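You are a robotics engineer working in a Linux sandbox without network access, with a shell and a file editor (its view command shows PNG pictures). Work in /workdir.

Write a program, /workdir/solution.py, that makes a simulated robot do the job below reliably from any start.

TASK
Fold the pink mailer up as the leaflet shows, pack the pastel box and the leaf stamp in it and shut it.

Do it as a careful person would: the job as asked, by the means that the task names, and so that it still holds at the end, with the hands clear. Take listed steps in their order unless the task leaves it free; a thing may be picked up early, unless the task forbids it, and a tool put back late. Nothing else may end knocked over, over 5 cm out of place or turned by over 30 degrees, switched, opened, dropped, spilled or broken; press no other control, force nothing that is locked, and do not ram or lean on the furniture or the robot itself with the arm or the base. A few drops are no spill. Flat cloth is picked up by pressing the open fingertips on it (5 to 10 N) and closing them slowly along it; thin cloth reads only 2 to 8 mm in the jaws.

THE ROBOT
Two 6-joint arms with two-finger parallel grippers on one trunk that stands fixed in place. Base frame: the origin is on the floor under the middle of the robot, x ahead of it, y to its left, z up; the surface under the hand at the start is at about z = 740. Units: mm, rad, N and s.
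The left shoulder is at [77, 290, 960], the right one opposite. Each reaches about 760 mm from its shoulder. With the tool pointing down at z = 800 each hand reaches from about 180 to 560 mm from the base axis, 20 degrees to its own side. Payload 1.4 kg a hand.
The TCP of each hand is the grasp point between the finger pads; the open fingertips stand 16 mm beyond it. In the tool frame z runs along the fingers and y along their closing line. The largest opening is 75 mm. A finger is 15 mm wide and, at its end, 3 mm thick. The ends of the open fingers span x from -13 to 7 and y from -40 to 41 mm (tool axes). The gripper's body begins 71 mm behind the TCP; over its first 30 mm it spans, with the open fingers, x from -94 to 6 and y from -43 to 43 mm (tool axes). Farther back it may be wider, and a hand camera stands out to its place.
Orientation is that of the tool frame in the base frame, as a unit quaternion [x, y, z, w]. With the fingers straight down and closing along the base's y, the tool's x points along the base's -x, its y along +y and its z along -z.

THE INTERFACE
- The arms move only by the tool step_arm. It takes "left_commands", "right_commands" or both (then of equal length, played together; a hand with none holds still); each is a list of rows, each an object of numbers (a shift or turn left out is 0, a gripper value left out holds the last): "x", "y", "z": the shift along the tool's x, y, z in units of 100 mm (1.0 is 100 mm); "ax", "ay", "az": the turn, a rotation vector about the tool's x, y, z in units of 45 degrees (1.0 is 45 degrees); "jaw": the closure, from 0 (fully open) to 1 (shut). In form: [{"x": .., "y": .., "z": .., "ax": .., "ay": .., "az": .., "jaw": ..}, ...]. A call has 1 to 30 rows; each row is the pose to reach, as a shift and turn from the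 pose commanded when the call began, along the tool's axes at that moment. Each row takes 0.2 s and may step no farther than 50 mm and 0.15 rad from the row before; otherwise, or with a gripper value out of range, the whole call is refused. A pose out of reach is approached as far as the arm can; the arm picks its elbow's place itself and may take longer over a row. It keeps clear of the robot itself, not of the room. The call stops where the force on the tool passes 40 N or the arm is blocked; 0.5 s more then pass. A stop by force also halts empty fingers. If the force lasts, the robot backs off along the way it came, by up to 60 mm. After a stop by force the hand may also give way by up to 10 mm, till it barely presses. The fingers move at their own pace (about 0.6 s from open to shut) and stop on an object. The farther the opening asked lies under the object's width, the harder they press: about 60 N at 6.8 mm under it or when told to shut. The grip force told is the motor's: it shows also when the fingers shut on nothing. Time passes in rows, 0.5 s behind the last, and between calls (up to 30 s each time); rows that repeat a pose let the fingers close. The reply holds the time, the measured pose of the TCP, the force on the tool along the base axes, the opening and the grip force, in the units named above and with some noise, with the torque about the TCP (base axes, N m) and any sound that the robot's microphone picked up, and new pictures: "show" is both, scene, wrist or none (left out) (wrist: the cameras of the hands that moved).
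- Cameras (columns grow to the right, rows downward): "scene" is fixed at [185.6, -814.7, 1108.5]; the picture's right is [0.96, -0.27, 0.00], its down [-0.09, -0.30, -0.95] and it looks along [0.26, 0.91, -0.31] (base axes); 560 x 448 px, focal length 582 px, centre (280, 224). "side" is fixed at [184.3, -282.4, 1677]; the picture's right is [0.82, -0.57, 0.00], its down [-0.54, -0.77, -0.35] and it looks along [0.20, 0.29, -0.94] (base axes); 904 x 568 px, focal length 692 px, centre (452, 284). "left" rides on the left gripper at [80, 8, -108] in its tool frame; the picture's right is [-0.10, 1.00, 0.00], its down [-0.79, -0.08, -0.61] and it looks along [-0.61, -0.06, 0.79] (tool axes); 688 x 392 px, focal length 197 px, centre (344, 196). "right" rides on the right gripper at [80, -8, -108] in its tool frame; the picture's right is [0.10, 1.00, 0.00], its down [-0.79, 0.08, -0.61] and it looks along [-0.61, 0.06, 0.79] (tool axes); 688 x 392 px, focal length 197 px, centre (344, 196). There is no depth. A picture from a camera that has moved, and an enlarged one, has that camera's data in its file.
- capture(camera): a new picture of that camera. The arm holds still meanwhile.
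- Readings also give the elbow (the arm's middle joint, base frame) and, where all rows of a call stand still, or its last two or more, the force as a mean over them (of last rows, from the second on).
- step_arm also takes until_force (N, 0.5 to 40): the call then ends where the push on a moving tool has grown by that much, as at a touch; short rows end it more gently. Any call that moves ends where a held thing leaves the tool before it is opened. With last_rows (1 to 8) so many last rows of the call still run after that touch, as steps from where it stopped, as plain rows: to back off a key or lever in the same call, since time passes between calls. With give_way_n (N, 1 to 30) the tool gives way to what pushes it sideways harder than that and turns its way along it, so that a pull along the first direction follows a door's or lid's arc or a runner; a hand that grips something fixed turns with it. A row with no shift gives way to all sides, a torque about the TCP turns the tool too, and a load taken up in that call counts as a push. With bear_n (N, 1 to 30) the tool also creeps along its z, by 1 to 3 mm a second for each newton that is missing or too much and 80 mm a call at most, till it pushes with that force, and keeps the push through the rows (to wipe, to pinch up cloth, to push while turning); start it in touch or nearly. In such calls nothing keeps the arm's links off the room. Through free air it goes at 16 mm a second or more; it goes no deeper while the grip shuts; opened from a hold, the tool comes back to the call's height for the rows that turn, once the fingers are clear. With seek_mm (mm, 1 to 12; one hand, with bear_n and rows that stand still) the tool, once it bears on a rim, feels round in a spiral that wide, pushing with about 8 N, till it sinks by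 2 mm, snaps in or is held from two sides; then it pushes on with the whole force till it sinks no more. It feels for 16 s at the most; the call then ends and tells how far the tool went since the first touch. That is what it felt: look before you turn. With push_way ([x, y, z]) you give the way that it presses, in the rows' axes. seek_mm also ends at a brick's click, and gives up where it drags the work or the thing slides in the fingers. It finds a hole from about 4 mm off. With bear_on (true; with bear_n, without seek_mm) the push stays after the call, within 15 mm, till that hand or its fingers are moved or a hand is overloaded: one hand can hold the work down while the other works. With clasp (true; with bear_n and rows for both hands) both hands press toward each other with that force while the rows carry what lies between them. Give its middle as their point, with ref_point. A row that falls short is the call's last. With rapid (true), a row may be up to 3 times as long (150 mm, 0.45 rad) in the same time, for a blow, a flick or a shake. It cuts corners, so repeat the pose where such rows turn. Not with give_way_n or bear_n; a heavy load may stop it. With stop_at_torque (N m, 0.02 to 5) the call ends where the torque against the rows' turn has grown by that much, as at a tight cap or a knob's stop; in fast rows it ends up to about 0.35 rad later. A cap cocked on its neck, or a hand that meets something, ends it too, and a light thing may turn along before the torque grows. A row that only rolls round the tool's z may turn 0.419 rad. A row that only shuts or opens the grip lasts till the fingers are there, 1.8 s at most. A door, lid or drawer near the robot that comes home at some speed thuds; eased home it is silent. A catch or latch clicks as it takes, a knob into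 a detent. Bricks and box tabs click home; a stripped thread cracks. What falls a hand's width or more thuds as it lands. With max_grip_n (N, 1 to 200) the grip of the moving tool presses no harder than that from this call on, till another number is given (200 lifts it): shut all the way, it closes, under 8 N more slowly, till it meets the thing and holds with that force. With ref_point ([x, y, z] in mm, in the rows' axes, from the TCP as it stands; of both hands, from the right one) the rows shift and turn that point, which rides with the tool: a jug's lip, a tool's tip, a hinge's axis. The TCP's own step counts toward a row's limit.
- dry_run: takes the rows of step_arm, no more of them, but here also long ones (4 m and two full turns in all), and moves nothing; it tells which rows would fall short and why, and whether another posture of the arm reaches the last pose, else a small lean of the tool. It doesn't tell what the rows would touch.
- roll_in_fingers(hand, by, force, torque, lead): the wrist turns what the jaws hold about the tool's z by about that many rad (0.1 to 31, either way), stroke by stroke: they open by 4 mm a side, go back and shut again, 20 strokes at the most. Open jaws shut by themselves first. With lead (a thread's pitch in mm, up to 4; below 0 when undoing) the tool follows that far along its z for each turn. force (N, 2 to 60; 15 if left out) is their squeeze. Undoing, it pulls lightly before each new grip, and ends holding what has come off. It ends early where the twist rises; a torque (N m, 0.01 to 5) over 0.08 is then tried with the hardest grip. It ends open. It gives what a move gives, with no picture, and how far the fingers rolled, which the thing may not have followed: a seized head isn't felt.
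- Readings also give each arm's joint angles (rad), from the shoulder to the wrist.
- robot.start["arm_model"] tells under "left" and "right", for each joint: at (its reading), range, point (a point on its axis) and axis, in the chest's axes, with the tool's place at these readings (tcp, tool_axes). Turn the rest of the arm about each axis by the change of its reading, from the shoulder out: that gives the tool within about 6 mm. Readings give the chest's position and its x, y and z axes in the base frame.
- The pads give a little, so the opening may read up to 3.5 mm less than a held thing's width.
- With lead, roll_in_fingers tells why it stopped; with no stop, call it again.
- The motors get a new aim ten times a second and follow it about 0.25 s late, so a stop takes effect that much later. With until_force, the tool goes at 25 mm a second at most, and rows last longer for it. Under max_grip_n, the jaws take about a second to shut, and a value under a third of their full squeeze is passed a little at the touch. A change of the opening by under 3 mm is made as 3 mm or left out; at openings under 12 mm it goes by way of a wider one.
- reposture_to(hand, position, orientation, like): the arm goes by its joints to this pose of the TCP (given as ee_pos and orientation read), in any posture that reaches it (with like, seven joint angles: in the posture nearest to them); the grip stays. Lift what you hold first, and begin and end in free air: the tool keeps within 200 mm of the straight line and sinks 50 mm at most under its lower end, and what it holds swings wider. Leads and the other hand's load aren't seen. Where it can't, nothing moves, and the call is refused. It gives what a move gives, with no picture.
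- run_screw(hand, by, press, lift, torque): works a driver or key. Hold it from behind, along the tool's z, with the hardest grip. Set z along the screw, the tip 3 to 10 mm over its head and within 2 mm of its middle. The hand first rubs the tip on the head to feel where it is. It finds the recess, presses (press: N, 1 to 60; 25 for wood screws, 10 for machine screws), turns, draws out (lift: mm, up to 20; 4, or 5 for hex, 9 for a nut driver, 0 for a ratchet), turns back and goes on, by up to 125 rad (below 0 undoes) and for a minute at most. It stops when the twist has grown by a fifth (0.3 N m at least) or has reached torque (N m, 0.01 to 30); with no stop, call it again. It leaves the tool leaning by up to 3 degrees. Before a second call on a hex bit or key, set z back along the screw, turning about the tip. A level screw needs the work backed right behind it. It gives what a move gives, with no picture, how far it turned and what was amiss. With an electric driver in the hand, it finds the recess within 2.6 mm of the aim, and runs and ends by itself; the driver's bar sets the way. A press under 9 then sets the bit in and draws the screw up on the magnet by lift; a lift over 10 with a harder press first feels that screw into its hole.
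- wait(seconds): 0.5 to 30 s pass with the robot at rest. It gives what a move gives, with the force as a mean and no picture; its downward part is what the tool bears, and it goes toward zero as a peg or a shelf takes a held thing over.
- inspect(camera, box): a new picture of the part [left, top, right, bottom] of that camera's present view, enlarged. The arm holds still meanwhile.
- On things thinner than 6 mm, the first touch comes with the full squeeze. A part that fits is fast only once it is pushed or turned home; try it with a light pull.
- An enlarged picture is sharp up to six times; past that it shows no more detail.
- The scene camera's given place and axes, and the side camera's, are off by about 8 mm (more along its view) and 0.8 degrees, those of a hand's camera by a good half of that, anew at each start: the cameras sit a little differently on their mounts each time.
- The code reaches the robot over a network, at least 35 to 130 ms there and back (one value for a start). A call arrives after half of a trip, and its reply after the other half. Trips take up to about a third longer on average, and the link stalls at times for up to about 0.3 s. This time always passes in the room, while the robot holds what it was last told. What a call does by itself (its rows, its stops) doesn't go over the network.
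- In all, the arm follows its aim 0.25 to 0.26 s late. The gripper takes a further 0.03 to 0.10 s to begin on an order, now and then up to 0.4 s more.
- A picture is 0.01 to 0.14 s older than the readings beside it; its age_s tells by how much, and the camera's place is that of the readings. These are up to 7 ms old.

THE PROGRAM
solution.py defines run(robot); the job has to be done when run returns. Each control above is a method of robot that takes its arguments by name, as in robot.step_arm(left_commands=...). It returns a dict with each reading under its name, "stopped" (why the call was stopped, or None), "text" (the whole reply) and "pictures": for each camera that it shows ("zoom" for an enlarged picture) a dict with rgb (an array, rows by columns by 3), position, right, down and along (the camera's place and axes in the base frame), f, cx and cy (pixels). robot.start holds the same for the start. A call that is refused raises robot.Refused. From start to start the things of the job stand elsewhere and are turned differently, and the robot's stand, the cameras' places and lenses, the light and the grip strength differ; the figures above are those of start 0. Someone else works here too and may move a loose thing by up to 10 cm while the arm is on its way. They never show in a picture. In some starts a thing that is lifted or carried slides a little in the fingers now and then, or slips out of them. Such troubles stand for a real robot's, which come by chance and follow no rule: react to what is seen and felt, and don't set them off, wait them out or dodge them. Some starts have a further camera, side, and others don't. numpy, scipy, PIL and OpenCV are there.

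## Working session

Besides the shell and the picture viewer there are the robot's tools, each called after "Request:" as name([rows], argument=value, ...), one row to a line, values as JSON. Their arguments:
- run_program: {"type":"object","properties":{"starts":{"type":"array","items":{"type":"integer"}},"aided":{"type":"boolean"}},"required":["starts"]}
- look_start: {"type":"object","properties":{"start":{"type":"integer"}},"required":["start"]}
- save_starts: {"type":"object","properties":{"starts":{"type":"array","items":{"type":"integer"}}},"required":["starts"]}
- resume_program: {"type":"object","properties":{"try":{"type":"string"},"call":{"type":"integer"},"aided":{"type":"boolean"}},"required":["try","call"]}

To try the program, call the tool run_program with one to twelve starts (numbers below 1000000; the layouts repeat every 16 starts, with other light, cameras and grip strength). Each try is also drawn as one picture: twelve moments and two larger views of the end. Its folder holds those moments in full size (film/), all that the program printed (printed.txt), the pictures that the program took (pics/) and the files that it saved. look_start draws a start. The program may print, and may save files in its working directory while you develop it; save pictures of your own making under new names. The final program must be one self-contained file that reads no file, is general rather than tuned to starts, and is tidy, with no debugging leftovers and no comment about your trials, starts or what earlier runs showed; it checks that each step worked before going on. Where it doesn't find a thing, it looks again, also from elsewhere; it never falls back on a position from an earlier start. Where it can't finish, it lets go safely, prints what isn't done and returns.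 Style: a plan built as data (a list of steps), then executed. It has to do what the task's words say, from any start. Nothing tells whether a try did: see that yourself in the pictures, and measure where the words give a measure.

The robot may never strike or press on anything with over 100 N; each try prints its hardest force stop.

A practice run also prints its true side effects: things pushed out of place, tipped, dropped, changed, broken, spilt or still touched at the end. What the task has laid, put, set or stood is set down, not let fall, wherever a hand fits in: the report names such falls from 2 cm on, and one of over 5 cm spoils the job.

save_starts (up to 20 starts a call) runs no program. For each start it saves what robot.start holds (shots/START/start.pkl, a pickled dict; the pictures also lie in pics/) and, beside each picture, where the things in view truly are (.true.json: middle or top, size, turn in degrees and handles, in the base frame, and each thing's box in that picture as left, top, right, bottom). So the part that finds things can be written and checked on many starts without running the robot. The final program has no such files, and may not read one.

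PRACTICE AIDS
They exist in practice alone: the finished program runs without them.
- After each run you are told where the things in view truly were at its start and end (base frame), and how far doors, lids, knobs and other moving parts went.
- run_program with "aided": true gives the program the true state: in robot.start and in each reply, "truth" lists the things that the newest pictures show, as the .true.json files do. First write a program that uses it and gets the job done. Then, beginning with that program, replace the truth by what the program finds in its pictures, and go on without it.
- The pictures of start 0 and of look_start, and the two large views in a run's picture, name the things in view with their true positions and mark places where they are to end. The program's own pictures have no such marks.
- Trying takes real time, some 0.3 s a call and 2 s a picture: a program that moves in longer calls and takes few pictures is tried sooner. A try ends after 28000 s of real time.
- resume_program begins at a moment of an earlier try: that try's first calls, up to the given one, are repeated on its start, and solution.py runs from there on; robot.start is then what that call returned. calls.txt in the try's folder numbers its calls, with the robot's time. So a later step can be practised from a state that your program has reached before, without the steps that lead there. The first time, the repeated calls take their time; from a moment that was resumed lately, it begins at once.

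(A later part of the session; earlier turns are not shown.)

```bash
cd /workdir; cat dev/j_fold.py
```

```text
# ----------------------------------------------------------------------------------------------
# Holding and moving the mailer
# ----------------------------------------------------------------------------------------------
FRONT, BACK, TUCK = -51.6, 51.6, 212.2      # the creases, along u on the flat blank
INNER, STRIP_END, RIM_HEIGHT = 156.1, 215.7, 66.5


def hold_strip(job, name):
    """Press the mailer down by its flat side strip."""
    b, s = job.box, SIDE[name]
    job.go(name, Aim(b.at(-5, s * 160, 80), b.turned(s * 90, 0, -s * 22), 68), Aim(b.at(-5, s * 141, 20)),
           Aim(b.at(-5, s * 141, 6)), Aim(push=-22 * UP), speed=25)


def hold_floor(job, name):
    """Press the mailer down from inside."""
    b, s = job.box, SIDE[name]
    job.go(name, Aim(b.at(-25, s * 190, 120), b.turned(-s * 90, 14, -s * 27), 22), Aim(b.at(-16, s * 48, 100)),
           Aim(b.at(2, s * 33, 20)), Aim(b.at(5, s * 33, 8)), Aim(push=-16 * UP), speed=25)
    job.check(name, 20, "the hand does not get into the mailer")


def hold_rim(job, name):
    """Press the mailer down by the top of a finished side wall."""
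    b, s = job.box, SIDE[name]
    top = b.at(12, s * 82.5, RIM_HEIGHT)
    job.go(name, Aim(top + b.way(0, s * 50, 35), b.turned(0, 8, -s * 45), 0), Aim(top + 9 * UP), speed=20)
    job.go(name, Aim(top, push=-4 * UP), Aim(), Aim(push=-18 * UP), speed=5)
    job.check(name, 18, "the hand has missed the side wall")


def grip_front(job, name, beside=44, height=42, tilt=42, push=0):
    """Take the front wall by its faces; the outer finger stands it up if it leans outwards."""
    b, s = job.box, SIDE[name]
    R, p = b.turned(-s * 90, 0, -s * tilt), b.at(FRONT, s * beside, height)
    lean = max(61 * math.cos(b.folds["front"] * DEG), 0)
    wide = p - b.way(lean / 2, 0, 0)
    over = wide - R[:, 2] * (80 - height) / -R[2, 2]
    job.go(name, Aim(over + b.way(-10, s * 60, 25), R, 26 + lean), Aim(over), Aim(wide), speed=25)
    job.go(name, Aim(p, gap=26), Aim(gap=CARD, shut=True), Aim(), Aim(), Aim(push=-push * UP),
           speed=8, hold=2, max_grip_n=40)
    if not 1 < job.arms[name].width < 7:
        raise Trouble("the front wall is not in the fingers")
    return job.arms[name].aim


def stands_right(job, within=(10, 15, 5)):
    return (np.abs(job.box.pose - workplaces(job)[0]) < within).all()


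def slide_blank(job):
    """Slide the flat blank to its workplace under a fingertip of each hand."""
    start, goal = job.box.pose, workplaces(job)[0]
    boxes = [Mailer(start + t * (goal - start)) for t in np.linspace(0, 1, 6)]
    tracks = {}
    for name, s in SIDE.items():
        R = attitude(-s * 80, 0, -s * 20)

        def ease(spot):
            points = [b.at(spot[0], s * spot[1], CARD) for b in boxes]
            return min(min(job.arms[name].room(p, R), 0.2, (p[0] - 205) / 200) for p in points) - 2e-4 * abs(spot[0])
        u, v = max([(0, 119), (30, 119), (-30, 119), (0, 185), (82, 108), (-82, 108), (160, 100)], key=ease)
        tracks[name] = [b.at(u, s * v, CARD + tip_depth(R)) for b in boxes]
        job.go(name, Aim(tracks[name][0] + 90 * UP, R, 0), Aim(tracks[name][0] + 8 * UP))
    job.rig.move({n: [Aim(track[0]), Aim(push=-5 * UP)] for n, track in tracks.items()}, speed=5)
    job.rig.move({n: [Aim(p, push=3.6 * unit(p - q) - 5 * UP) for q, p in zip(track, track[1:])]
                  for n, track in tracks.items()}, speed=8, hold=2)
    job.rig.move({n: [Aim(push=ZERO), Aim(track[-1] + 30 * UP)] for n, track in tracks.items()}, speed=10)
    job.box = boxes[-1]


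def drag_mailer(job):
    """Draw the mailer to its workplace by the front wall."""
    b = job.box
    held = grip_front(job, "left", height=42 if b.folds["left front ear"] > 30 else 25)
    goal = workplaces(job)[0] - (24 * math.cos(b.folds["front"] * DEG), 0, 0)     # the wall will spring back
    boxes = [Mailer(b.pose + t * (goal - b.pose), b.folds) for t in (0.33, 0.67, 1)]
    job.go("left", *[Aim(m.at(*b.local(held.p)), m.axes @ b.axes.T @ held.R) for m in boxes], speed=10, hold=2)
    job.box = boxes[-1]


# ----------------------------------------------------------------------------------------------
# Folding. Card springs back, so each crease is folded well beyond its angle and held there.
# ----------------------------------------------------------------------------------------------
def pushing(box, panel, u, v, under, R, force):
    """Shut fingertips `under` mm off a panel's outer face, pushing it the way it folds."""
    return Aim(box.at(u, v, -under, panel), R, 0.0, box.way(0, 0, force, panel), 0)


def swung(aim, point, axis, angle, share=1.0):
    """An aim swung round an axis through a point; the tool turns by a share of that angle."""
    return Aim(point + rot(axis * angle * DEG) @ (aim.p - point), rot(axis * share * angle * DEG) @ aim.R)


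def raise_front(job):
    """One finger pins the floor behind the crease, the other takes the wall's edge, and the hand
    leans over. Each round leaves the wall higher, till the jaws close on its faces."""
    b = job.box
    name = "right" if b.pose[2] < -15 else "left"
    arm, s, pin = job.arms[name], SIDE[name], b.at(FRONT + 8, 48, CARD)

    def leaning(angle):
        return b.axes @ ry(angle * DEG) @ attitude(-s * 90, 0, -s * 0.8 * max(angle, 0))
    job.go(name, Aim(pin + 90 * UP, leaning(0), 75, finger=s), Aim(pin + 6 * UP))
    for _ in range(5):
        job.rig.settle(name)
        job.go(name, Aim(pin, leaning(-3)), Aim(push=-11 * UP), speed=5)
        job.go(name, Aim(gap=69, shut=True), hold=6, max_grip_n=7)
        job.go(name, Aim(push=-17 * UP), Aim(pin, leaning(20), arm.width), speed=5, max_grip_n=11)
        upright = arm.width < 12
        job.go(name, Aim(pin, leaning(35 if upright else 42), arm.width), speed=5, max_grip_n=40 if upright else 11)
        job.rig.wait(4)
        upright = arm.width < 12
        job.go(name, Aim(gap=75, shut=False), Aim(push=ZERO), Aim(pin + b.way(2, 0, 5), leaning(0)),
               speed=8, max_grip_n=200)
        if upright:
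            break


def raise_back(job):
    """Pin the back wall down and swing the floor up by the front wall, which creases the back one."""
    b, axis = job.box, job.box.way(0, 1, 0)
    held = grip_front(job, "left", beside=50, height=8, tilt=35)
    job.go("right", Aim(b.at(85, -70, 70), b.turned(90, -5, 36), 0), Aim(b.at(76, -50, 11), b.turned(90, -17, 36)),
           Aim(b.at(74, -50, 6), push=-16 * UP), speed=25)

    def lifted(*angles):
        return [swung(held, b.at(BACK, 0, CARD / 2), axis, a, 0.12) for a in angles]
    job.go("left", *lifted(15, 30, 45, 60, 75, 90, 105), speed=10)
    job.rig.wait(7)
    job.go("left", *lifted(90, 75, 62), speed=10)
    job.go("right", Aim(push=ZERO), Aim(b.at(100, -110, 70), b.turned(70, 0, 45)),
           Aim(b.at(90, -220, 120), b.turned(0, 8, 55)))
    job.go("left", *lifted(45, 30, 15, 0), Aim(push=-8 * UP), speed=10)
    job.go("left", *[swung(held, b.at(FRONT, 0, CARD / 2), axis, a) for a in (20, 35, 44)], speed=6, hold=12)
    job.go("left", swung(held, b.at(FRONT, 0, CARD / 2), axis, -20), speed=8)


def set_back(job):
    """Reach under the lid, and push the back wall over as far as its ears let it go."""
    b = job.box
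    table = table_of((45, 70, 85, 100, 112, 122, 145), (155, 155, 150, 115, 70, 46, 44), (22, 12, 7, 6, 6, 5, 3),
                     (8, 0, -5, -5, 0, 0, 0), (66, 62, 58, 52, 46, 42, 30), (0.5, 1, 1.2, 1.6, 2.5, 4, 4))

    def at(angle, share=1.0, out=0):
        along, under, ahead, tilt, force = table(angle)
        return pushing(b.folded({"back": angle}), "back", BACK + along, -45 - out, under,
                       b.turned(0, ahead, tilt), force * share)

    def low(angle, force, out=0):
        return pushing(b.folded({"back": angle}), "back", BACK + 46, -45 - out, 6, b.turned(0, -5, 45), force)
    first = min(b.folds["back"], 45)
    hold_strip(job, "left")
    job.go("right", at(first, 0, 125), at(first, 0), speed=20)
    job.go("right", *[at(angle) for angle in (58, 70, 85, 100, 112, 122, 132)], speed=10)
    job.go("right", Aim(at(145).p, at(145).R, push=b.way(-4, 0, -13)), speed=4)
    job.rig.wait(9)
    job.go("right", at(135), at(122, 0.6), low(100, 1), low(85, 0), low(68, 0), low(68, 0, 130), speed=14)


def set_front(job):
    """Push the front wall over as far as its ears let it go."""
    b = job.box
    table = table_of((40, 90, 120, 145), (6, 3, 3, 3), (12, 10, 16, 20), (0, 3, 4, 4))

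    def at(angle, share=1.0):
        under, ahead, force = table(angle)
        return pushing(b.folded({"front": angle}), "front", FRONT - 44, -50, under,
                       b.turned(90, ahead, 18), force * share)
    first = at(min(b.folds["front"] - 15, 40), 0)
    hold_strip(job, "left")
    job.go("right", Aim(first.p + b.way(-10, -30, 80), first.R), first, speed=25)
    job.go("right", *[at(angle) for angle in (60, 75, 90, 110, 130)], speed=8)
    job.go("right", Aim(at(145).p, at(145).R, push=b.way(6, 0, -17)), speed=4)
    job.rig.wait(9)
    job.go("right", at(135), at(120, 0.6), at(100, 0.2), at(85, 0), at(65, 0), speed=14)


def fold_ears(job, name):
    """Sweep the two ears of one side round, nearly flat against their walls."""
    b, s = job.box, SIDE[name]
    angles = (-25, 15, 55, 90, 125, 155)
    tables = {"back": table_of(angles, (10, 10, 15, 45, 65, 78), (-8, -6, 12, 20, 20, 25), (42, 42, 46, 40, 32, 24)),
              "front": table_of(angles, (60, 60, 60, 60, 70, 78), (28, 26, 18, 10, 0, -8), (15, 20, 30, 33, 28, 22))}
    hold_strip(job, OTHER[name])
    for wall, u in (("back", BACK + 13), ("front", FRONT - 13)):
        ear = f"{name} {wall} ear"

        def at(angle, force=1.3):
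            roll, ahead, tilt = tables[wall](angle)
            return pushing(b.folded({ear: angle}), ear, u, s * 123, 5, b.turned(s * roll, ahead, -s * tilt), force)
        if b.folds[ear] < 75:
            first, last = at(min(b.folds[ear], 0) - 20, 0), at(75, 0)
            job.go(name, Aim(first.p + b.way(-15, s * 65, 50), first.R, 0), Aim(first.p + b.way(0, s * 35, 5)), first)
            job.go(name, *[at(angle) for angle in (-10, 15, 35, 55, 75, 90, 110, 125, 140, 155)], speed=8, hold=12)
            job.go(name, at(125, 0), at(100, 0), last, Aim(last.p + b.way(0, s * 70, 60)), speed=14)


def square_walls(job):
    """Push the front and back walls upright again, so that the ears lie low enough to be covered."""
    b = job.box

    def front(angle, force):
        return pushing(b.folded({"front": angle}), "front", FRONT - 45, 65, 4, b.turned(70, 8, -25), force)

    def back(angle, force, out=0):
        return pushing(b.folded({"back": angle}), "back", BACK + 50, 55 + out, 6, b.turned(0, -5, -45), force)
    hold_strip(job, "right")
    job.go("left", Aim(back(60, 0, 120).p + 40 * UP, back(60, 0).R), back(60, 0, 70), back(60, 0), speed=20)
    job.go("left", back(78, 1), back(94, 4), speed=6, hold=10)
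    job.go("left", back(80, 0), back(62, 0), back(62, 0, 80), Aim(b.at(0, 190, 100)), speed=20)
    first = front(50, 0)
    job.go("left", Aim(first.p + b.way(0, 90, 50), first.R), Aim(first.p + b.way(0, 40, 0)), first, speed=20)
    job.go("left", front(75, 1), front(94, 4), speed=6, hold=10)
    job.go("left", front(80, 0), first, Aim(first.p + b.way(0, 110, 50)), speed=20)


def lift_strip(job, name):
    """Raise a flat side strip by the friction of one pad on its edge, so that it stays off the table."""
    b, s, outer, wall = job.box, SIDE[name], name + " outer wall", name + " inner wall"
    R = b.turned(0, 6, -s * 12)

    def edge(angle, out=0, force=4):
        m = b.folded({outer: angle, name + " wall top": 0, wall: 0})
        return Aim(m.at(-24, s * (STRIP_END + out), 1, wall), push=m.way(0, -s * force, min(angle / 5, 1), wall))
    p = edge(0, 10).p
    job.go(name, Aim(p + 80 * UP, R, 60, finger=s))
    for down, inwards in ((3, 6), (2, 8), (5, 9), (3, 10)):
        job.go(name, Aim(p + 10 * UP))
        job.go(name, Aim(p - UP, push=-(down + 1) * UP), speed=5)
        job.go(name, Aim(edge(0).p - UP, push=edge(0, 0, inwards).push - down * UP), speed=3, hold=2)
        job.go(name, *[edge(angle) for angle in (5, 15, 28, 42)], speed=5, hold=12)
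        job.go(name, edge(25, 0, 1), edge(15, 20, 0), speed=10)
        if job.glance(name, between(outer, 0, 24, 2))[outer] > 7:
            return
    raise Trouble("the side strip stays on the table")


def rolling(box, name, outer, rolled, u, along, under, R, force):
    """Fingertips on a side strip whose inner wall is rolled by that angle from its outer wall."""
    top = np.interp(rolled, (0, 30, 60, 90, 120, 160, 180), (0, 15, 42, 65, 78, 79, 75))
    m = box.folded({name + " outer wall": outer, name + " wall top": top, name + " inner wall": rolled - top})
    return pushing(m, name + " inner wall", u, SIDE[name] * (INNER + along), under, R, force)


def bend_strip(job, name):
    """Reach under a raised side strip, stand its outer wall up and bend its inner wall level."""
    def at(outer, rolled, along, tilt, force=1.0, under=2.5):
        return rolling(job.box, name, outer, rolled, -16, along, under, job.box.turned(0, 20, -SIDE[name] * tilt), force)
    first = at(0, 0, 85, 52, 0, -8)
    job.go(name, Aim(first.p + 20 * UP, first.R, 0, ZERO, 0), first, at(0, 0, 48, 52, 0, -8), speed=10)
    job.go(name, at(25, 10, 45, 52), at(50, 15, 42, 50), at(75, 15, 36, 45), at(89, 25, 30, 45, 1.5),
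           at(89, 58, 25, 42, 2.5), at(90, 88, 22, 40, 4), speed=8)
    job.check(name, 15, "the fingers have missed the side strip")


def clasp_strip(job, name):
    """Stand a bent strip that has sprung back up again, with one finger outside it and one on top."""
    b, s, wall = job.box, SIDE[name], name + " outer wall"
    R = b.turned(0, 22, -s * 39)

    def outside(angle, force, under=1):
        m = b.folded({wall: angle})
        return Aim(m.at(-16, s * 116, -under, wall), R, 75, m.way(0, 0, force, wall), s)
    first = outside(b.folds[wall], 0, 9)
    job.go(name, replace(first, p=first.p - 60 * R[:, 2]), first, speed=15)
    job.go(name, *[outside(angle, 4) for angle in np.linspace(b.folds[wall], 90, 4)], speed=4)
    job.go(name, Aim(gap=55), Aim(gap=45), Aim(gap=36, push=b.way(0, -s, -4)), speed=3, hold=2)


def roll_wall(job, name, rolled):
    """The far hand takes the inner wall over and rolls it down, against the near hand outside."""
    b, s, far = job.box, SIDE[name], OTHER[name]

    def at(angle, along=48, force=2.4, u=-6):
        return rolling(b, name, 90, angle, u, along, 2.5, b.turned(s * 8, 32, s * 30), force)
    first = at(rolled - 17, 50, 0, -10)
    job.go(far, Aim(push=ZERO), Aim(job.arms[far].aim.p + b.way(-15, -s * 9, 55)),
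           Aim(b.at(-22, -s * 40, 100), first.R, 0), Aim(first.p + 15 * UP))
    job.go(far, first, at(rolled, 49, 2, -10), speed=5)
    job.go(name, Aim(push=ZERO, finger=0), Aim(b.at(-14, s * 64, 76)),
           Aim(b.at(-14, s * 100, 78), b.turned(0, 20, -s * 48), 0), Aim(b.at(-10, s * 100, 50)),
           Aim(b.at(-8, s * 92, 45), push=b.way(0, -s * 1.5, 0)), speed=8)
    job.check(name, 11, "the side wall has sprung back")
    job.way_back[far] = [Aim(gap=0, finger=0), Aim(b.at(-22, s * 12, 50)), Aim(b.at(-25, -s * 40, 100))]
    job.go(far, at(max(rolled, 122)), at(140), *[replace(at(angle, 46), gap=22, finger=s) for angle in (145, 156)],
           speed=6)


def seat_wall(job, name):
    """The far hand stands one finger on the floor and opens, which pushes the inner wall home against
    the near hand. That one then presses the wall's top till the tab clicks into its slot."""
    b, s, far = job.box, SIDE[name], OTHER[name]
    top, foot, clicks = b.at(-32, s * 77, RIM_HEIGHT), b.at(1, s * 43, 5.5), job.rig.clicks

    def spread(gap):
        job.go(far, *[Aim(foot, gap=g) for g in np.arange(gap, job.arms[far].aim.gap, -3.5)[::-1] for _ in range(2)],
               speed=3, hold=1, max_grip_n=36)

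    def squeeze(force, down):
        job.rig.move({far: Aim(push=b.way(0, s * force, -down)), name: Aim(push=b.way(0, -s * force, 0))}, speed=4)
    job.go(far, Aim(foot + 3 * UP, finger=-s), Aim(foot, push=b.way(0, s, -6)), Aim(push=-16 * UP), speed=4, hold=1)
    job.go(name, Aim(b.at(-6, s * 92, 28)), speed=6)
    squeeze(11, 16)
    spread(50)
    squeeze(0, 19)
    job.go(name, Aim(b.at(-12, s * 101, 50)), Aim(b.at(-24, s * 100, 75)),
           Aim(top + 7 * UP, b.turned(0, 11, -s * 58)), speed=10)
    for gap, beside in ((55, 0), (60, 3), (None, -2)):
        job.go(name, Aim(top + b.way(0, s * beside, 0), push=-4 * UP), Aim(push=-25 * UP), speed=3, hold=2)
        job.go(far, Aim(gap=job.arms[far].width - 7), speed=3, hold=5, max_grip_n=3)
        if job.rig.clicks > clicks or not gap:
            break
        job.go(name, Aim(push=ZERO), Aim(top + 8 * UP), speed=10)
        spread(gap)
    job.go(far, Aim(foot, gap=12), Aim(push=ZERO), *job.way_back.pop(far), speed=15, max_grip_n=200)


def fold_side(job, name):
    clicks = job.rig.clicks
    outer, top, inner = (job.box.folds[f"{name} {part}"] for part in ("outer wall", "wall top", "inner wall"))
    sprung = outer < 78 and top + inner > 55
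    try:
        if outer < 78:
            hold_floor(job, OTHER[name])
            if outer < 11:
                lift_strip(job, name)
            (clasp_strip if sprung else bend_strip)(job, name)
        roll_wall(job, name, 132 if sprung else 105)
        seat_wall(job, name)
    finally:
        if job.rig.clicks > clicks:
            job.latched.add(name)


def fold_wing(job, name):
    """Sweep a wing round, nearly flat against the lid, which gives way a little meanwhile."""
    b, s, wing = job.box, SIDE[name], name + " wing"
    table = table_of((-25, 15, 55, 90, 125, 170), (0, 6, 8, 4, -1, -4), (117, 117, 118, 117, 116, 115),
                     (8, 6, 4, 4, 4, 4), (28, 28, 28, 30, 40, 58), (18, 20, 22, 25, 34, 42), (66, 63, 60, 56, 48, 36))

    def at(angle, force=2.3):
        give, v, under, roll, ahead, tilt = table(angle)
        m = b.folded({wing: angle, "lid": b.folds["lid"] + give * min(force, 1)})
        return pushing(m, wing, 152, s * v, under, b.turned(s * roll, ahead, -s * tilt), force)
    grip_front(job, OTHER[name], push=8)
    first, last = at(-25, 0), at(75, 0)
    job.go(name, Aim(first.p + b.way(0, s * 70, 30), first.R, 0), first)
    job.go(name, *[at(angle) for angle in (-5, 15, 35, 55, 75, 90, 110, 125, 140, 155, 168)], speed=8, hold=14)
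    job.go(name, at(140, 0), at(120, 0), at(100, 0), last, Aim(last.p + b.way(0, s * 70, 30)), speed=14)


def fold_tuck(job):
    """Take the tuck flap by its faces and curl it over, swinging the lid back to make room."""
    b, slant = job.box, 40 * DEG

    def at(lid, tuck, along=24):
        m = b.folded({"lid": lid, "tuck": tuck})
        z, y = m.way(-math.cos(slant), math.sin(slant), 0, "tuck"), m.way(0, 0, 1, "tuck")
        return Aim(m.at(TUCK + along, -10, CARD / 2, "tuck"), np.c_[np.cross(y, z), y, z])
    grip_front(job, "left", push=8)
    now = b.folds["lid"], b.folds["tuck"]
    job.go("right", Aim(b.at(20, -170, 240), at(*now).R, 44), at(*now, 75), at(*now))
    job.go("right", Aim(gap=CARD, shut=True), hold=4, max_grip_n=40)
    if not 1 < job.arms["right"].width < 7:
        raise Trouble("the tuck flap is not in the fingers")
    curl = [(-13, 17), (-25, 35), (-35, 52), (-45, 70), (-53, 87), (-60, 105), (-63, 122), (-65, 140)]
    job.go("right", *[at(lid, tuck) for lid, tuck in curl if tuck > now[1]], speed=10)
    job.rig.wait(4)
    job.go("right", at(-58, 118), at(-45, 95), at(-30, 80), at(-15, 75), speed=12)
    job.go("right", Aim(gap=36, shut=False), Aim(), at(-15, 75, 85), Aim(b.at(-40, -160, 200), b.turned(-20, 15, 30)),
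           speed=25, max_grip_n=200)


def shut_lid(job):
    """One finger brings the lid down; the other bends the tuck flap in behind the front wall."""
    b, v = job.box, 35

    def axes(angle):
        return b.axes @ ry(-angle * DEG) @ attitude(90, 0, 12)

    def behind(lid, angle, back, force=1.6, gap=75, v=v):
        m, under = b.folded({"lid": lid}), 0.5 + max(0, back * math.sin((angle - lid) * DEG))
        return Aim(m.at(TUCK - back, v, -under, "lid"), axes(angle), gap, m.way(0, 0, force, "lid"), -1)

    def pinch(lid, tuck, back, down):
        m = b.folded({"lid": lid, "tuck": tuck})
        p = m.at(TUCK - back, v, -0.5, "lid")
        span = (p - m.at(TUCK + down, v, -0.5, "tuck")) @ b.axes
        push = m.way(0, 0, 2.3, "lid") + m.way(0, 0, np.clip((tuck - b.folds["tuck"]) / 3, 0, 4), "tuck")
        return Aim(p, axes(math.degrees(math.atan2(span[2], span[0]))), np.linalg.norm(span), push, -1)
    hold_rim(job, "left")
    first = behind(b.folds["lid"] - 5, 16, 22, 0, v=-v)
    job.go("right", Aim(first.p + b.way(0, -110, 62), first.R, 75, finger=-1), Aim(first.p + 62 * UP), speed=25)
    job.go("right", first, speed=12)
    job.go("right", *[behind(lid, angle, 22, v=across) for lid, angle, across in
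                      np.linspace((b.folds["lid"], 16, -v), (15, 8, v), 4)[1:]], speed=8)
    job.go("right", behind(30, 4, 20), behind(47, -2, 18), pinch(47, b.folds["tuck"] - 4, 20, 34), speed=6, hold=2)
    job.go("right", pinch(47, 95, 22, 31), pinch(47, 110, 23, 30), pinch(47, 122, 24, 30), speed=4, hold=1)
    job.go("right", pinch(58, 118, 24, 30), pinch(66, 112, 24, 29), pinch(72, 107, 24, 28), speed=4, hold=1)
    job.go("right", behind(73, 25, 24, 3, 50), behind(82, 15, 24, 4, 55), behind(90, 8, 24, 6, 55), speed=4, hold=3)
    job.go("right", Aim(push=ZERO), Aim(b.at(-26, v, 110)), Aim(b.at(-40, -150, 130)), speed=20)
```

```bash
cd /workdir; cat dev/k_plan.py dev/z_dev.py; cat build.py lg op
```

```text
# ----------------------------------------------------------------------------------------------
# The plan
# ----------------------------------------------------------------------------------------------
@dataclass
class Step:
    what: str
    do: object              # does it, given the job
    done: object            # tells whether it is done, given the job
    expected: dict = None   # the folds that it should leave
    choices: tuple = ()     # the folds that it may leave instead
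    needs: tuple = ()       # steps that are done before each try, unless they hold already
    tries: int = 3


def folded(least, *hinges):
    return lambda job: all(job.box.folds[hinge] >= least for hinge in hinges)


ROOM = Step("make room", make_room, has_room)
SLIDE = Step("square the flat mailer up", slide_blank, partial(stands_right, within=(7, 20, 6)), needs=(ROOM,), tries=4)
DRAG = Step("draw the mailer to its workplace", drag_mailer, stands_right, choices=(between("front", 40, 90),))


def ears_step(name):
    ears = [f"{name} {wall} ear" for wall in ("front", "back")]
    return Step(f"fold the {name} ears in", partial(fold_ears, name=name), folded(75, *ears), dict.fromkeys(ears, 87),
                (*[between(ear, -20, 100, 8) for ear in ears], between("front", 70, 90), between("back", 70, 90)),
                (DRAG,))


def side_step(name):
    hinges = [f"{name} {part}" for part in ("outer wall", "wall top", "inner wall")]
    states = [dict(zip(hinges, angles)) for angles in (
        (0, 0, 0), (7, 0, 0), (14, 1, 1), (25, 5, 5), (45, 5, 5), (45, 20, 10), (45, 40, 10), (45, 40, 35),
        (45, 50, 60), (55, 55, 57), (90, 77, 94), (90, 78, 102), (90, 91, 89))]
    return Step(f"roll the {name} side wall over its ears", partial(fold_side, name=name),
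                lambda job: name in job.latched and job.box.folds[hinges[0]] > 78, states[-1],
                (states, between("front", 70, 90), between("back", 70, 90)), (DRAG, ROOM), tries=5)


def wing_step(name):
    return Step(f"fold the {name} wing", partial(fold_wing, name=name), folded(85, name + " wing"),
                {name + " wing": 95}, (between(name + " wing", -15, 105, 15), between("lid", -20, 20)), (DRAG,))


PLAN = [
    Step("calibrate on the flat mailer", calibrate, calibrated),
    Step("calibrate at the workplace", calibrate, calibrated, needs=(ROOM, SLIDE)),
    Step("raise the front wall", raise_front, folded(55, "front"), {"front": 65}, (between("front", 0, 90),),
         (replace(SLIDE, done=partial(stands_right, within=(20, 30, 12))),)),
    Step("raise the back wall", raise_back, folded(33, "back"), {"back": 43},
         (between("back", 0, 60), between("front", 10, 90)), (ROOM, DRAG)),
    Step("set the back wall upright", set_back, folded(78, "back"), {"back": 88},
         (between("back", 30, 100), between("lid", -10, 30), *[between(f"{name} back ear", -30, 0) for name in SIDE]),
         (DRAG,)),
    Step("set the front wall upright", set_front, folded(78, "front"), {"front": 86},
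         (between("front", 30, 100), between("back", 70, 100), *[between(f"{name} front ear", -20, 0) for name in SIDE]),
         (DRAG,)),
    ears_step("right"),
    ears_step("left"),
    Step("square the front and back walls", square_walls, folded(84.5, "front", "back"), {"front": 88, "back": 88},
         (between("front", 70, 90), between("back", 70, 90)), (DRAG,), tries=2),
    side_step("left"),
    side_step("right"),
    wing_step("left"),
    wing_step("right"),
    Step("fold the tuck flap", fold_tuck, folded(60, "tuck"), {"tuck": 74, "lid": -24},
         (between("lid", -40, 10), between("tuck", 0, 90, 15)), (DRAG,)),
    *[Step(f"pack the {what}", partial(pack, what=what), partial(packed, what=what), needs=(DRAG,), tries=4)
      for what in SIZES],
    Step("shut the lid", shut_lid, folded(85, "lid"), {"lid": 91, "tuck": 88},
         (between("lid", -30, 90), between("tuck", 60, 105, 15)), (DRAG,)),
]


def carry_out(job, step):
    """Do a step, look at the result, and try again while it isn't done. Tells whether it is."""
    for _ in range(step.tries):
        for need in step.needs:
            if not need.done(job):
                carry_out(job, need)
        try:
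            step.do(job)
        except Trouble as trouble:
            print(f"{step.what}: {trouble}")
            job.recover()
        if calibrated(job):
            job.look(step.expected, step.choices)
        if step.done(job):
            return True
    return False


def run(robot):
    job = Job(robot)
    for k, step in enumerate(PLAN):
        try:
            if not carry_out(job, step):
                raise Trouble(f"it was not possible to {step.what}")
        except Trouble as trouble:
            print(f"Stopped, as {trouble}. Not done: " + "; ".join(later.what for later in PLAN[k:]) + ".")
            with suppress(Trouble):
                job.recover()
            return
    print("The mailer is folded, packed and shut.")


# ======== development harness ========
import pickle, time, os, sys, traceback, base64, zlib, io
from PIL import Image
np.set_printoptions(precision=1, suppress=True, linewidth=220)
LOG = open("log.txt", "w")
class D: n=0; truth={}; seen={}; job=None; k=0; off=None; last=None; things={}; pics=[]
T0=time.time()
def log(*w): print(f'[{D.n}]'+(f'{time.time()-T0:.0f}s' if w[0]=='STEP' else ''), *[round(x, 2) if isinstance(x, float) else x for x in w], file=LOG, flush=True)
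def ints(x): return ','.join(f'{v:.0f}' for v in x).replace('-0','0')
def short(n): return {'front':'F','back':'B','lid':'L','tuck':'T'}.get(n) or n[0]+{'front ear':'fe','back ear':'be','outer wall':'o','wall top':'t','inner wall':'i','wing':'w'}[n.split(' ',1)[1]]
def absorb(r):
    for t in r.get('truth') or []:
        n=t['name']
        if 'now' in t and n.startswith('pink mailer '): D.truth[n[12:].replace('lid wing','wing').replace(' flap','').replace('front wall','front').replace('back wall','back')]=t['now']
        elif n=='pink mailer': D.truth['M']=vec(*t['centre'][:2],(t['yaw']+180)%180-90,t['tilt'])
        elif n in SIZES: D.truth[n]=vec(*t['centre'],t['yaw']%180,t.get('tilt',0))
def changes():
    out=[]
    for k,v in D.truth.items():
        if isinstance(v,np.ndarray):
            if np.abs(v-D.seen.get(k,0)).max()>1.5: out.insert(0,k[0].upper()+ints(v)); D.seen[k]=v
        elif abs(v-D.seen.get(k,0))>1.5: out.append(f'{short(k)}={v:.0f}'); D.seen[k]=v
    return ' '.join(out)
def felt(self):
    give = np.array([strain(self.side, self.q, self.aim.point(), e) for e in np.eye(3)]).T
    return self.aim.push + np.linalg.lstsq(give / FRICTION[:, None], (self.lag() + self.trim) / FRICTION, rcond=None)[0]
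Arm.felt=felt
_call=Rig.call
def call(self, control, **a):
    D.n+=1
    try: r=_call(self,control,**a)
    except Trouble as e: log('REFUSED',e); raise
    absorb(r)
    odd=[l for l in r.get('text','').split('\n') if not l.startswith(('t:','left_','right_','chest','truth')) and 'joints allow' not in l]
    odd=[l for l in odd if not l.startswith('stops so far')]
    if odd and control in ('step_arm','reposture_to','wait'): log('TEXT',' / '.join(odd)[:400])
    return r
Rig.call=call
_move=Rig.move
def move(self,paths,*a,**k):
    f=sys._getframe(1)
    if f.f_code.co_name=='go': f=f.f_back
    try: return _move(self,paths,*a,**k)
    finally:
        b=D.job.box or Mailer((0,0,0)); w=[]
        for n in (SIDE if f.f_code.co_name in BOTH else paths):
            a=self.arms[n]; p,R=a.tip(); w+=['|',n[0].upper(),ints(b.local(p+R[:,1]*a.aim.finger*a.width/2)),'m',ints(self.miss(n)@b.axes),'f',ints(a.felt()@b.axes)]+([f'w{a.width:.1f}'] if a.width>0.5 else [])+([f'F{np.linalg.norm(a.force):.0f}'] if np.linalg.norm(a.force)>17 else [])
        c=changes()
        if c or f.f_code.co_name not in ('park','survey','stand_aside'): log(' ',f.f_code.co_name,f.f_lineno-f.f_code.co_firstlineno,c,*w)
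        for cam in SNAP.get(f.f_code.co_name,()): snap(D.job,f.f_code.co_name+str(f.f_lineno-f.f_code.co_firstlineno)+cam[0],cam)
SNAP={}; BOTH=set(); FIRST=0
Rig.move=move
def plain(p):
    b=io.BytesIO(); Image.fromarray(p.rgb).save(b,'PNG')
    return dict(png=b.getvalue(),position=p.p,right=p.R[:,0],down=p.R[:,1],along=p.R[:,2],f=p.f,cx=p.c[0]+.5,cy=p.c[1]+.5,camera=p.camera,cast=D.job.casts[p.camera])
_fit=fit_mailer
def fit_mailer(pictures,box,choices,reach):
    t=time.time(); r=_fit(pictures,box,choices,reach); T=D.truth
    pickle.dump(dict(pics=[plain(p) for p in pictures],box=(box.pose,box.folds),choices=choices,reach=reach,truth=dict(T),got=r and (r.pose,r.folds)),open(f'look_{D.n:03d}.pkl','wb'))
    if r is None: log('LOOK failed',reach); return r
    if 'M' in T: log('LOOK',ints(r.pose),'err',np.round(r.pose-T['M'][:3],1),*[f'{short(k)}={T[k]:.0f}{v-T[k]:+.0f}' for k,v in r.folds.items() if k in T and (abs(v-T[k])>3 or any(k in c[0] for c in choices))],f'{time.time()-t:.0f}s')
    else: log('LOOK',ints(r.pose),*[f'{short(k)}={v:.0f}' for k,v in r.folds.items() if any(k in c[0] for c in choices)])
    return r
_glance=Job.glance
def glance(self,name,states):
    pic=self.picture; got=[]
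    self.picture=lambda c:got.append(pic(c)) or got[-1]
    try: r=_glance(self,name,states)
    finally: del self.picture
    pickle.dump(dict(pics=[plain(p) for p in got],box=(self.box.pose,self.box.folds),choices=[states],reach=0,truth=dict(D.truth)),open(f'glance_{D.n:03d}.pkl','wb'))
    log('GLANCE',*[f'{short(k)}={v:.0f} true {D.truth.get(k,0):.0f}' for k,v in r.items()]); return r
Job.glance=glance
_find=find_thing
_print=find_by_print
def find_by_print(picture,near,face):
    r=_print(picture,near,face); T=D.truth.get(near.name)
    pickle.dump(dict(pics=[plain(picture)],name=near.name,z=near.z,near=near.pose,face=face,truth=T,got=r and r.pose),open(f'print_{D.n:03d}{near.name[0]}.pkl','wb'))
    log('FIND in',near.name,r and ints(r.pose),*(['err',np.round(r.pose[:2]-T[:2],1),round((r.pose[2]-T[3]+90)%180-90,1)] if r and T is not None else []))
    return r
def find_thing(name,pictures,near=None,reach=0.0):
    z=TABLE; r=_find(name,pictures,near,reach); T=D.truth.get(name)
    pickle.dump(dict(pics=[plain(p) for p in pictures],name=name,z=z,near=near,reach=reach,truth=T,got=r and r.pose),open(f'find_{D.n:03d}{name[0]}.pkl','wb'))
    log('FIND',name,r and ints(r.pose),*(['err',np.round(r.pose[:2]-T[:2],1),round((r.pose[2]-T[3]+90)%180-90,1)] if r and T is not None else []))
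    return r
_arms=fit_arms
def fit_arms(arms,pose,views,rays,touches):
    r=_arms(arms,pose,views,rays,touches); log('CAL',r[0],'rays',len(rays),'views',len(views),'misfit',np.percentile(r[1],[50,85,100])); return r
def save(job,tag):
    d=dict(job.__dict__); d['rig']={k:v for k,v in job.rig.__dict__.items() if k not in ('robot','reply','arms')}
    d['arms']={n:dict(a.__dict__,aim=astuple(a.aim)) for n,a in job.arms.items()}
    d['box']=job.box and (job.box.pose,job.box.folds); d['things']={n:t and (t.pose,t.z) for n,t in job.things.items()}
    pickle.dump((d,D.n,D.k,D.truth),open(f'st_{D.n:03d}_{tag}.pkl','wb'))
def load(robot,blob):
    d,D.n,D.k,D.truth=pickle.loads(zlib.decompress(base64.b64decode(blob)))
    job=Job.__new__(Job); job.__dict__.update(d); job.rig=Rig.__new__(Rig); job.rig.__dict__.update(d['rig']); job.rig.robot=robot
    job.arms=job.rig.arms={n:Arm(n) for n in SIDE}
    for n,a in d['arms'].items(): job.arms[n].__dict__.update(a,aim=Aim(*a['aim']))
    job.box=d['box'] and Mailer(*d['box']); job.things={n:t and Thing(n,*t) for n,t in d['things'].items()}
    return job
_out=carry_out
def carry_out(job,step): return _out(job,wrapped(step))
def wrapped(step):
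    def do(job):
        save(job,f'k{D.k}'); log('STEP',D.k,step.what)
        try: step.do(job)
        except Trouble as e: log('TROUBLE',e); raise
    return Step(**(step.__dict__|{'do':do}))
def snap(job,tag,camera='scene',half=170,at=(0,0,50)):
    if camera=='scene' and job.scene:
        P=job.picture('scene'); c=job.box.at(*at); x,y=P.project(c); q=half*P.f/np.linalg.norm(c-P.p); H,W=P.light.shape
        im=job.rig.call('inspect',camera='scene',box=[int(max(0,x-q)),int(max(0,y-q*H/W)),int(min(W,x+q)),int(min(H,y+q*H/W))])['pictures']['zoom']['rgb']
    elif camera in SIDE: im=job.rig.call('inspect',camera=camera,box=[204,70,484,280])['pictures']['zoom']['rgb']
    else: im=job.picture(camera).rgb
    Image.fromarray(im).save(f's{D.n:03d}_{tag}.jpg',quality=92)
def run(robot):
    job=D.job=load(robot,RESUME) if RESUME else Job(robot)
    absorb(robot.start); changes(); t0=time.time(); D.k=FIRST or D.k
    if not hasattr(job,'faces'): job.faces={}
    if not hasattr(job,'latched'): job.latched={n[:-4] for n in job.reached if n.endswith(' tab')}
    try:
        for D.k in range(D.k,min(STOP+1,len(PLAN))):
            if not carry_out(job,PLAN[D.k]): raise Trouble('not done')
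        D.k+=1; save(job,f'k{D.k}'); log('END ok',f'{time.time()-t0:.0f}s')
    except Trouble as e:
        log('END FAILED',D.k,e)
        with suppress(Trouble): job.recover(); job.park()
    except Exception: log('END CRASH',traceback.format_exc()[-900:])
    log('FINAL',*[f'{short(k)}={v:.0f}' if not isinstance(v,np.ndarray) else k[0].upper()+ints(v) for k,v in D.truth.items()])
#!/usr/bin/env python3
"""build.py final | build.py STOP [state.pkl|-] [extra.py]"""
import sys,glob,base64,zlib
src=''.join(open(f).read() for f in sorted(glob.glob('/workdir/dev/[a-y]_*.py')))
if sys.argv[1]!='final':
    blob=repr(base64.b64encode(zlib.compress(open(sys.argv[2],'rb').read())).decode()) if len(sys.argv)>2 and sys.argv[2]!='-' else 'None'
    src+=open('/workdir/dev/z_dev.py').read()+f'\nSTOP={sys.argv[1]}\nRESUME={blob}\n'+(open(sys.argv[3]).read() if len(sys.argv)>3 else '')
open('/workdir/solution.py','w').write(src)
compile(src,'s','exec')
#!/bin/bash
# lg [grep pattern] [run prefix]
p=${2:-$(ls runs | sort | tail -1 | cut -c1-3)}
for d in runs/${p}*; do echo "== $d"; grep -E "${1:-.}" $d/log.txt | cut -c1-220 | sed -E 's/\[ +/[/g; s/  +/ /g'; done
#!/bin/bash
# op 'regex' [run prefix]: matching log lines of all starts, one per line
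p=${2:-$(ls runs | sort | tail -1 | cut -c1-3)}
grep -E "$1" runs/${p}*/log.txt | sed -E 's/runs\/[0-9]+_start//; s/\/log.txt:/ /; s/  +/ /g' | cut -c1-${3:-170}
```

```bash
cd /workdir; ./op 'TROUBLE|TEXT.*(reach|stop|force)|END|FINAL|LOOK failed' 077 260 | grep -v 'click'
```

```text
0 [232] TEXT stopped in row 2 (left hand): the force on the tool passed its limit at 40 N (the readings are from after the stop); the commanded pose is now the measured one
0 [232] TROUBLE stopped in row 2 (left hand): the force on the tool passed its limit at 40 N (the readings are from after the stop); the commanded pose is now the measured one
0 [523] LOOK failed 25
0 [556] LOOK failed 25
0 [559] END ok 1494s
0 [559] FINAL M323,152,-3,0 P321,158,752,89,0 L327,110,770,83,0 rfe=89 rt=93 ro=90 ri=86 lt=88 lo=90 li=92 lfe=89 F=89 rbe=89 lbe=90 B=91 lw=96 L=82 rw=89 T=97
1 [164] TEXT right hand out of reach, approached as far as the arm can: row 13 (row 13: the arm would meet the other arm; short by 7.0 mm and 0.0 rad)
1 [164] TROUBLE a pose is out of reach
1 [173] TEXT right hand out of reach, approached as far as the arm can: row 13 (row 13: the arm would meet the other arm; short by 17.0 mm and 0.0 rad)
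1 [173] TROUBLE a pose is out of reach
1 [182] TEXT right hand out of reach, approached as far as the arm can: row 13 (row 13: the arm would meet the other arm; short by 7.0 mm and 0.0 rad)
1 [182] TROUBLE a pose is out of reach
1 [190] END FAILED 2 not done
1 [194] FINAL M338,-66,-29,0 P519,275,749,90,0 L366,-348,749,161,0 lfe=0 rbe=0 ro=0 rt=0 rw=0 ri=-0 lo=0 lt=0 li=-0 F=0 B=0 L=0 rfe=0 T=-0 lbe=0 lw=0
10 [466] LOOK failed 25
10 [514] LOOK failed 25
10 [581] TROUBLE the leaf stamp is not to be made out
10 [642] TROUBLE the leaf stamp is not to be made out
10 [706] TROUBLE the leaf stamp is not to be made out
10 [718] END FAILED 15 not done
10 [722] FINAL M371,36,14,0 P368,43,752,107,0 L394,-8,766,103,32 li=92 ri=90 rfe=89 rt=89 lt=88 ro=90 F=90 rbe=89 B=89 lfe=89 lo=90 lbe=89 lw=92 L=-29 T=62 rw=94
12 [428] LOOK failed 25
12 [474] LOOK failed 25
12 [526] TROUBLE the leaf stamp is not to be made out
12 [573] TROUBLE the leaf stamp is not to be made out
12 [627] TROUBLE the leaf stamp is not to be made out
12 [639] END FAILED 15 not done
12 [643] FINAL M382,-55,-13,0 P394,-29,752,83,0 L397,-106,761,80,19 li=89 lt=90 lo=90 lbe=89 lw=95 rfe=89 lfe=89 ri=92 rt=88 F=90 ro=90 B=90 L=-32 T=78 rbe=89 rw=96
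14 [165] TEXT right hand out of reach, approached as far as the arm can: row 14 (row 14: the arm would meet the other arm; short by 22.0 mm and 0.0 rad)
14 [165] TROUBLE a pose is out of reach
14 [174] TEXT right hand out of reach, approached as far as the arm can: row 14 (row 14: the arm would meet the other arm; short by 24.0 mm and 0.0 rad)
14 [174] TROUBLE a pose is out of reach
14 [183] TEXT right hand out of reach, approached as far as the arm can: row 14 (row 14: the arm would meet the other arm; short by 22.0 mm and 0.0 rad)
14 [183] TROUBLE a pose is out of reach
14 [191] END FAILED 2 not done
14 [195] FINAL M316,-44,-25,0 P409,366,749,81,0 L360,-367,749,90,0 rt=0 ri=-0 ro=0 rfe=0 rbe=0 F=0 rw=0 B=0 L=-0 li=-0 lfe=0 lo=0 lt=0 lbe=0 lw=0 T=0
15 [460] LOOK failed 25
15 [511] LOOK failed 25
15 [568] TROUBLE the leaf stamp is not to be made out
15 [619] TROUBLE the leaf stamp is not to be made out
15 [670] TROUBLE the leaf stamp is not to be made out
15 [681] END FAILED 15 not done
15 [685] FINAL M355,5,2,0 P350,14,752,96,0 L367,-43,766,90,29 lfe=89 lt=88 li=91 lo=90 F=90 lbe=89 B=90 lw=94 rfe=89 ro=90 L=-32 ri=90 rt=89 T=79 rbe=89 rw=93
3 [458] LOOK failed 25
3 [502] LOOK failed 25
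3 [559] TROUBLE the leaf stamp is not to be made out
3 [610] TROUBLE the leaf stamp is not to be made out
3 [661] TROUBLE the leaf stamp is not to be made out
3 [672] END FAILED 15 not done
3 [676] FINAL M361,3,2,0 P359,14,752,91,0 L375,-45,765,92,29 rt=88 ro=90 ri=92 rfe=89 lfe=89 li=91 lt=88 lo=90 rbe=89 F=90 lbe=89 B=89 rw=93 lw=95 L=-30 T=78
4 [164] TEXT right hand out of reach, approached as far as the arm can: row 13 (row 13: the arm would meet the other arm; short by 34.0 mm and 0.0 rad)
4 [164] TROUBLE a pose is out of reach
4 [173] TEXT right hand out of reach, approached as far as the arm can: row 12 (row 12: the arm would meet the other arm; short by 4.0 mm and 0.017 rad)
4 [173] TROUBLE a pose is out of reach
4 [182] TEXT right hand out of reach, approached as far as the arm can: row 12 (row 12: the arm would meet the other arm; short by 4.0 mm and 0.017 rad)
4 [182] TROUBLE a pose is out of reach
4 [190] END FAILED 2 not done
4 [194] FINAL M315,-67,-30,0 P530,271,749,88,0 L315,-364,749,52,0 lt=0 li=-0 rw=0 lo=0 rbe=0 lbe=0 lfe=0 ro=0 rt=0 L=-0 ri=-0 B=0 T=-0 lw=0 F=0 rfe=0
5 [450] LOOK failed 25
5 [501] LOOK failed 25
5 [534] LOOK failed 25
5 [539] TROUBLE the front wall is not in the fingers
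5 [582] LOOK failed 25
5 [626] LOOK failed 25
5 [629] END ok 1741s
5 [629] FINAL M383,114,-1,0 P375,114,752,95,0 L384,70,770,89,0 li=92 rfe=89 lt=88 lo=90 lbe=90 lfe=89 lw=96 F=89 rt=88 ri=91 ro=90 B=91 L=87 T=93 rbe=90 rw=89
7 [446] LOOK failed 25
7 [494] LOOK failed 25
7 [551] TROUBLE the leaf stamp is not to be made out
7 [602] TROUBLE the leaf stamp is not to be made out
7 [653] TROUBLE the leaf stamp is not to be made out
7 [664] END FAILED 15 not done
7 [668] FINAL M368,-9,-1,0 P366,3,752,89,0 L377,-57,765,89,28 lfe=89 F=90 lo=90 lt=88 li=92 rfe=89 lbe=89 B=90 ro=90 rt=88 lw=95 ri=92 rbe=89 rw=95 L=-32 T=79
8 [449] LOOK failed 25
8 [452] LOOK failed 120
8 [457] LOOK failed 120
8 [462] LOOK failed 160
8 [462] END FAILED 14 the mailer is not to be made out
8 [468] FINAL M320,-147,4,0 P329,-115,752,94,0 L451,-342,749,173,0 ri=96 rt=83 rfe=89 ro=90 rbe=89 F=90 B=90 rw=92 L=-27 li=88 lfe=89 lo=90 lt=92 lbe=89 lw=96 T=77
9 [439] LOOK failed 25
9 [487] LOOK failed 25
9 [560] LOOK failed 25
9 [563] END ok 1640s
9 [563] FINAL M324,135,1,0 P323,133,752,93,0 L334,91,770,91,0 rt=87 ri=92 ro=90 rfe=89 rbe=90 F=89 rw=89 B=91 L=89 lfe=89 lo=90 lbe=90 li=92 lt=87 lw=96 T=91
```

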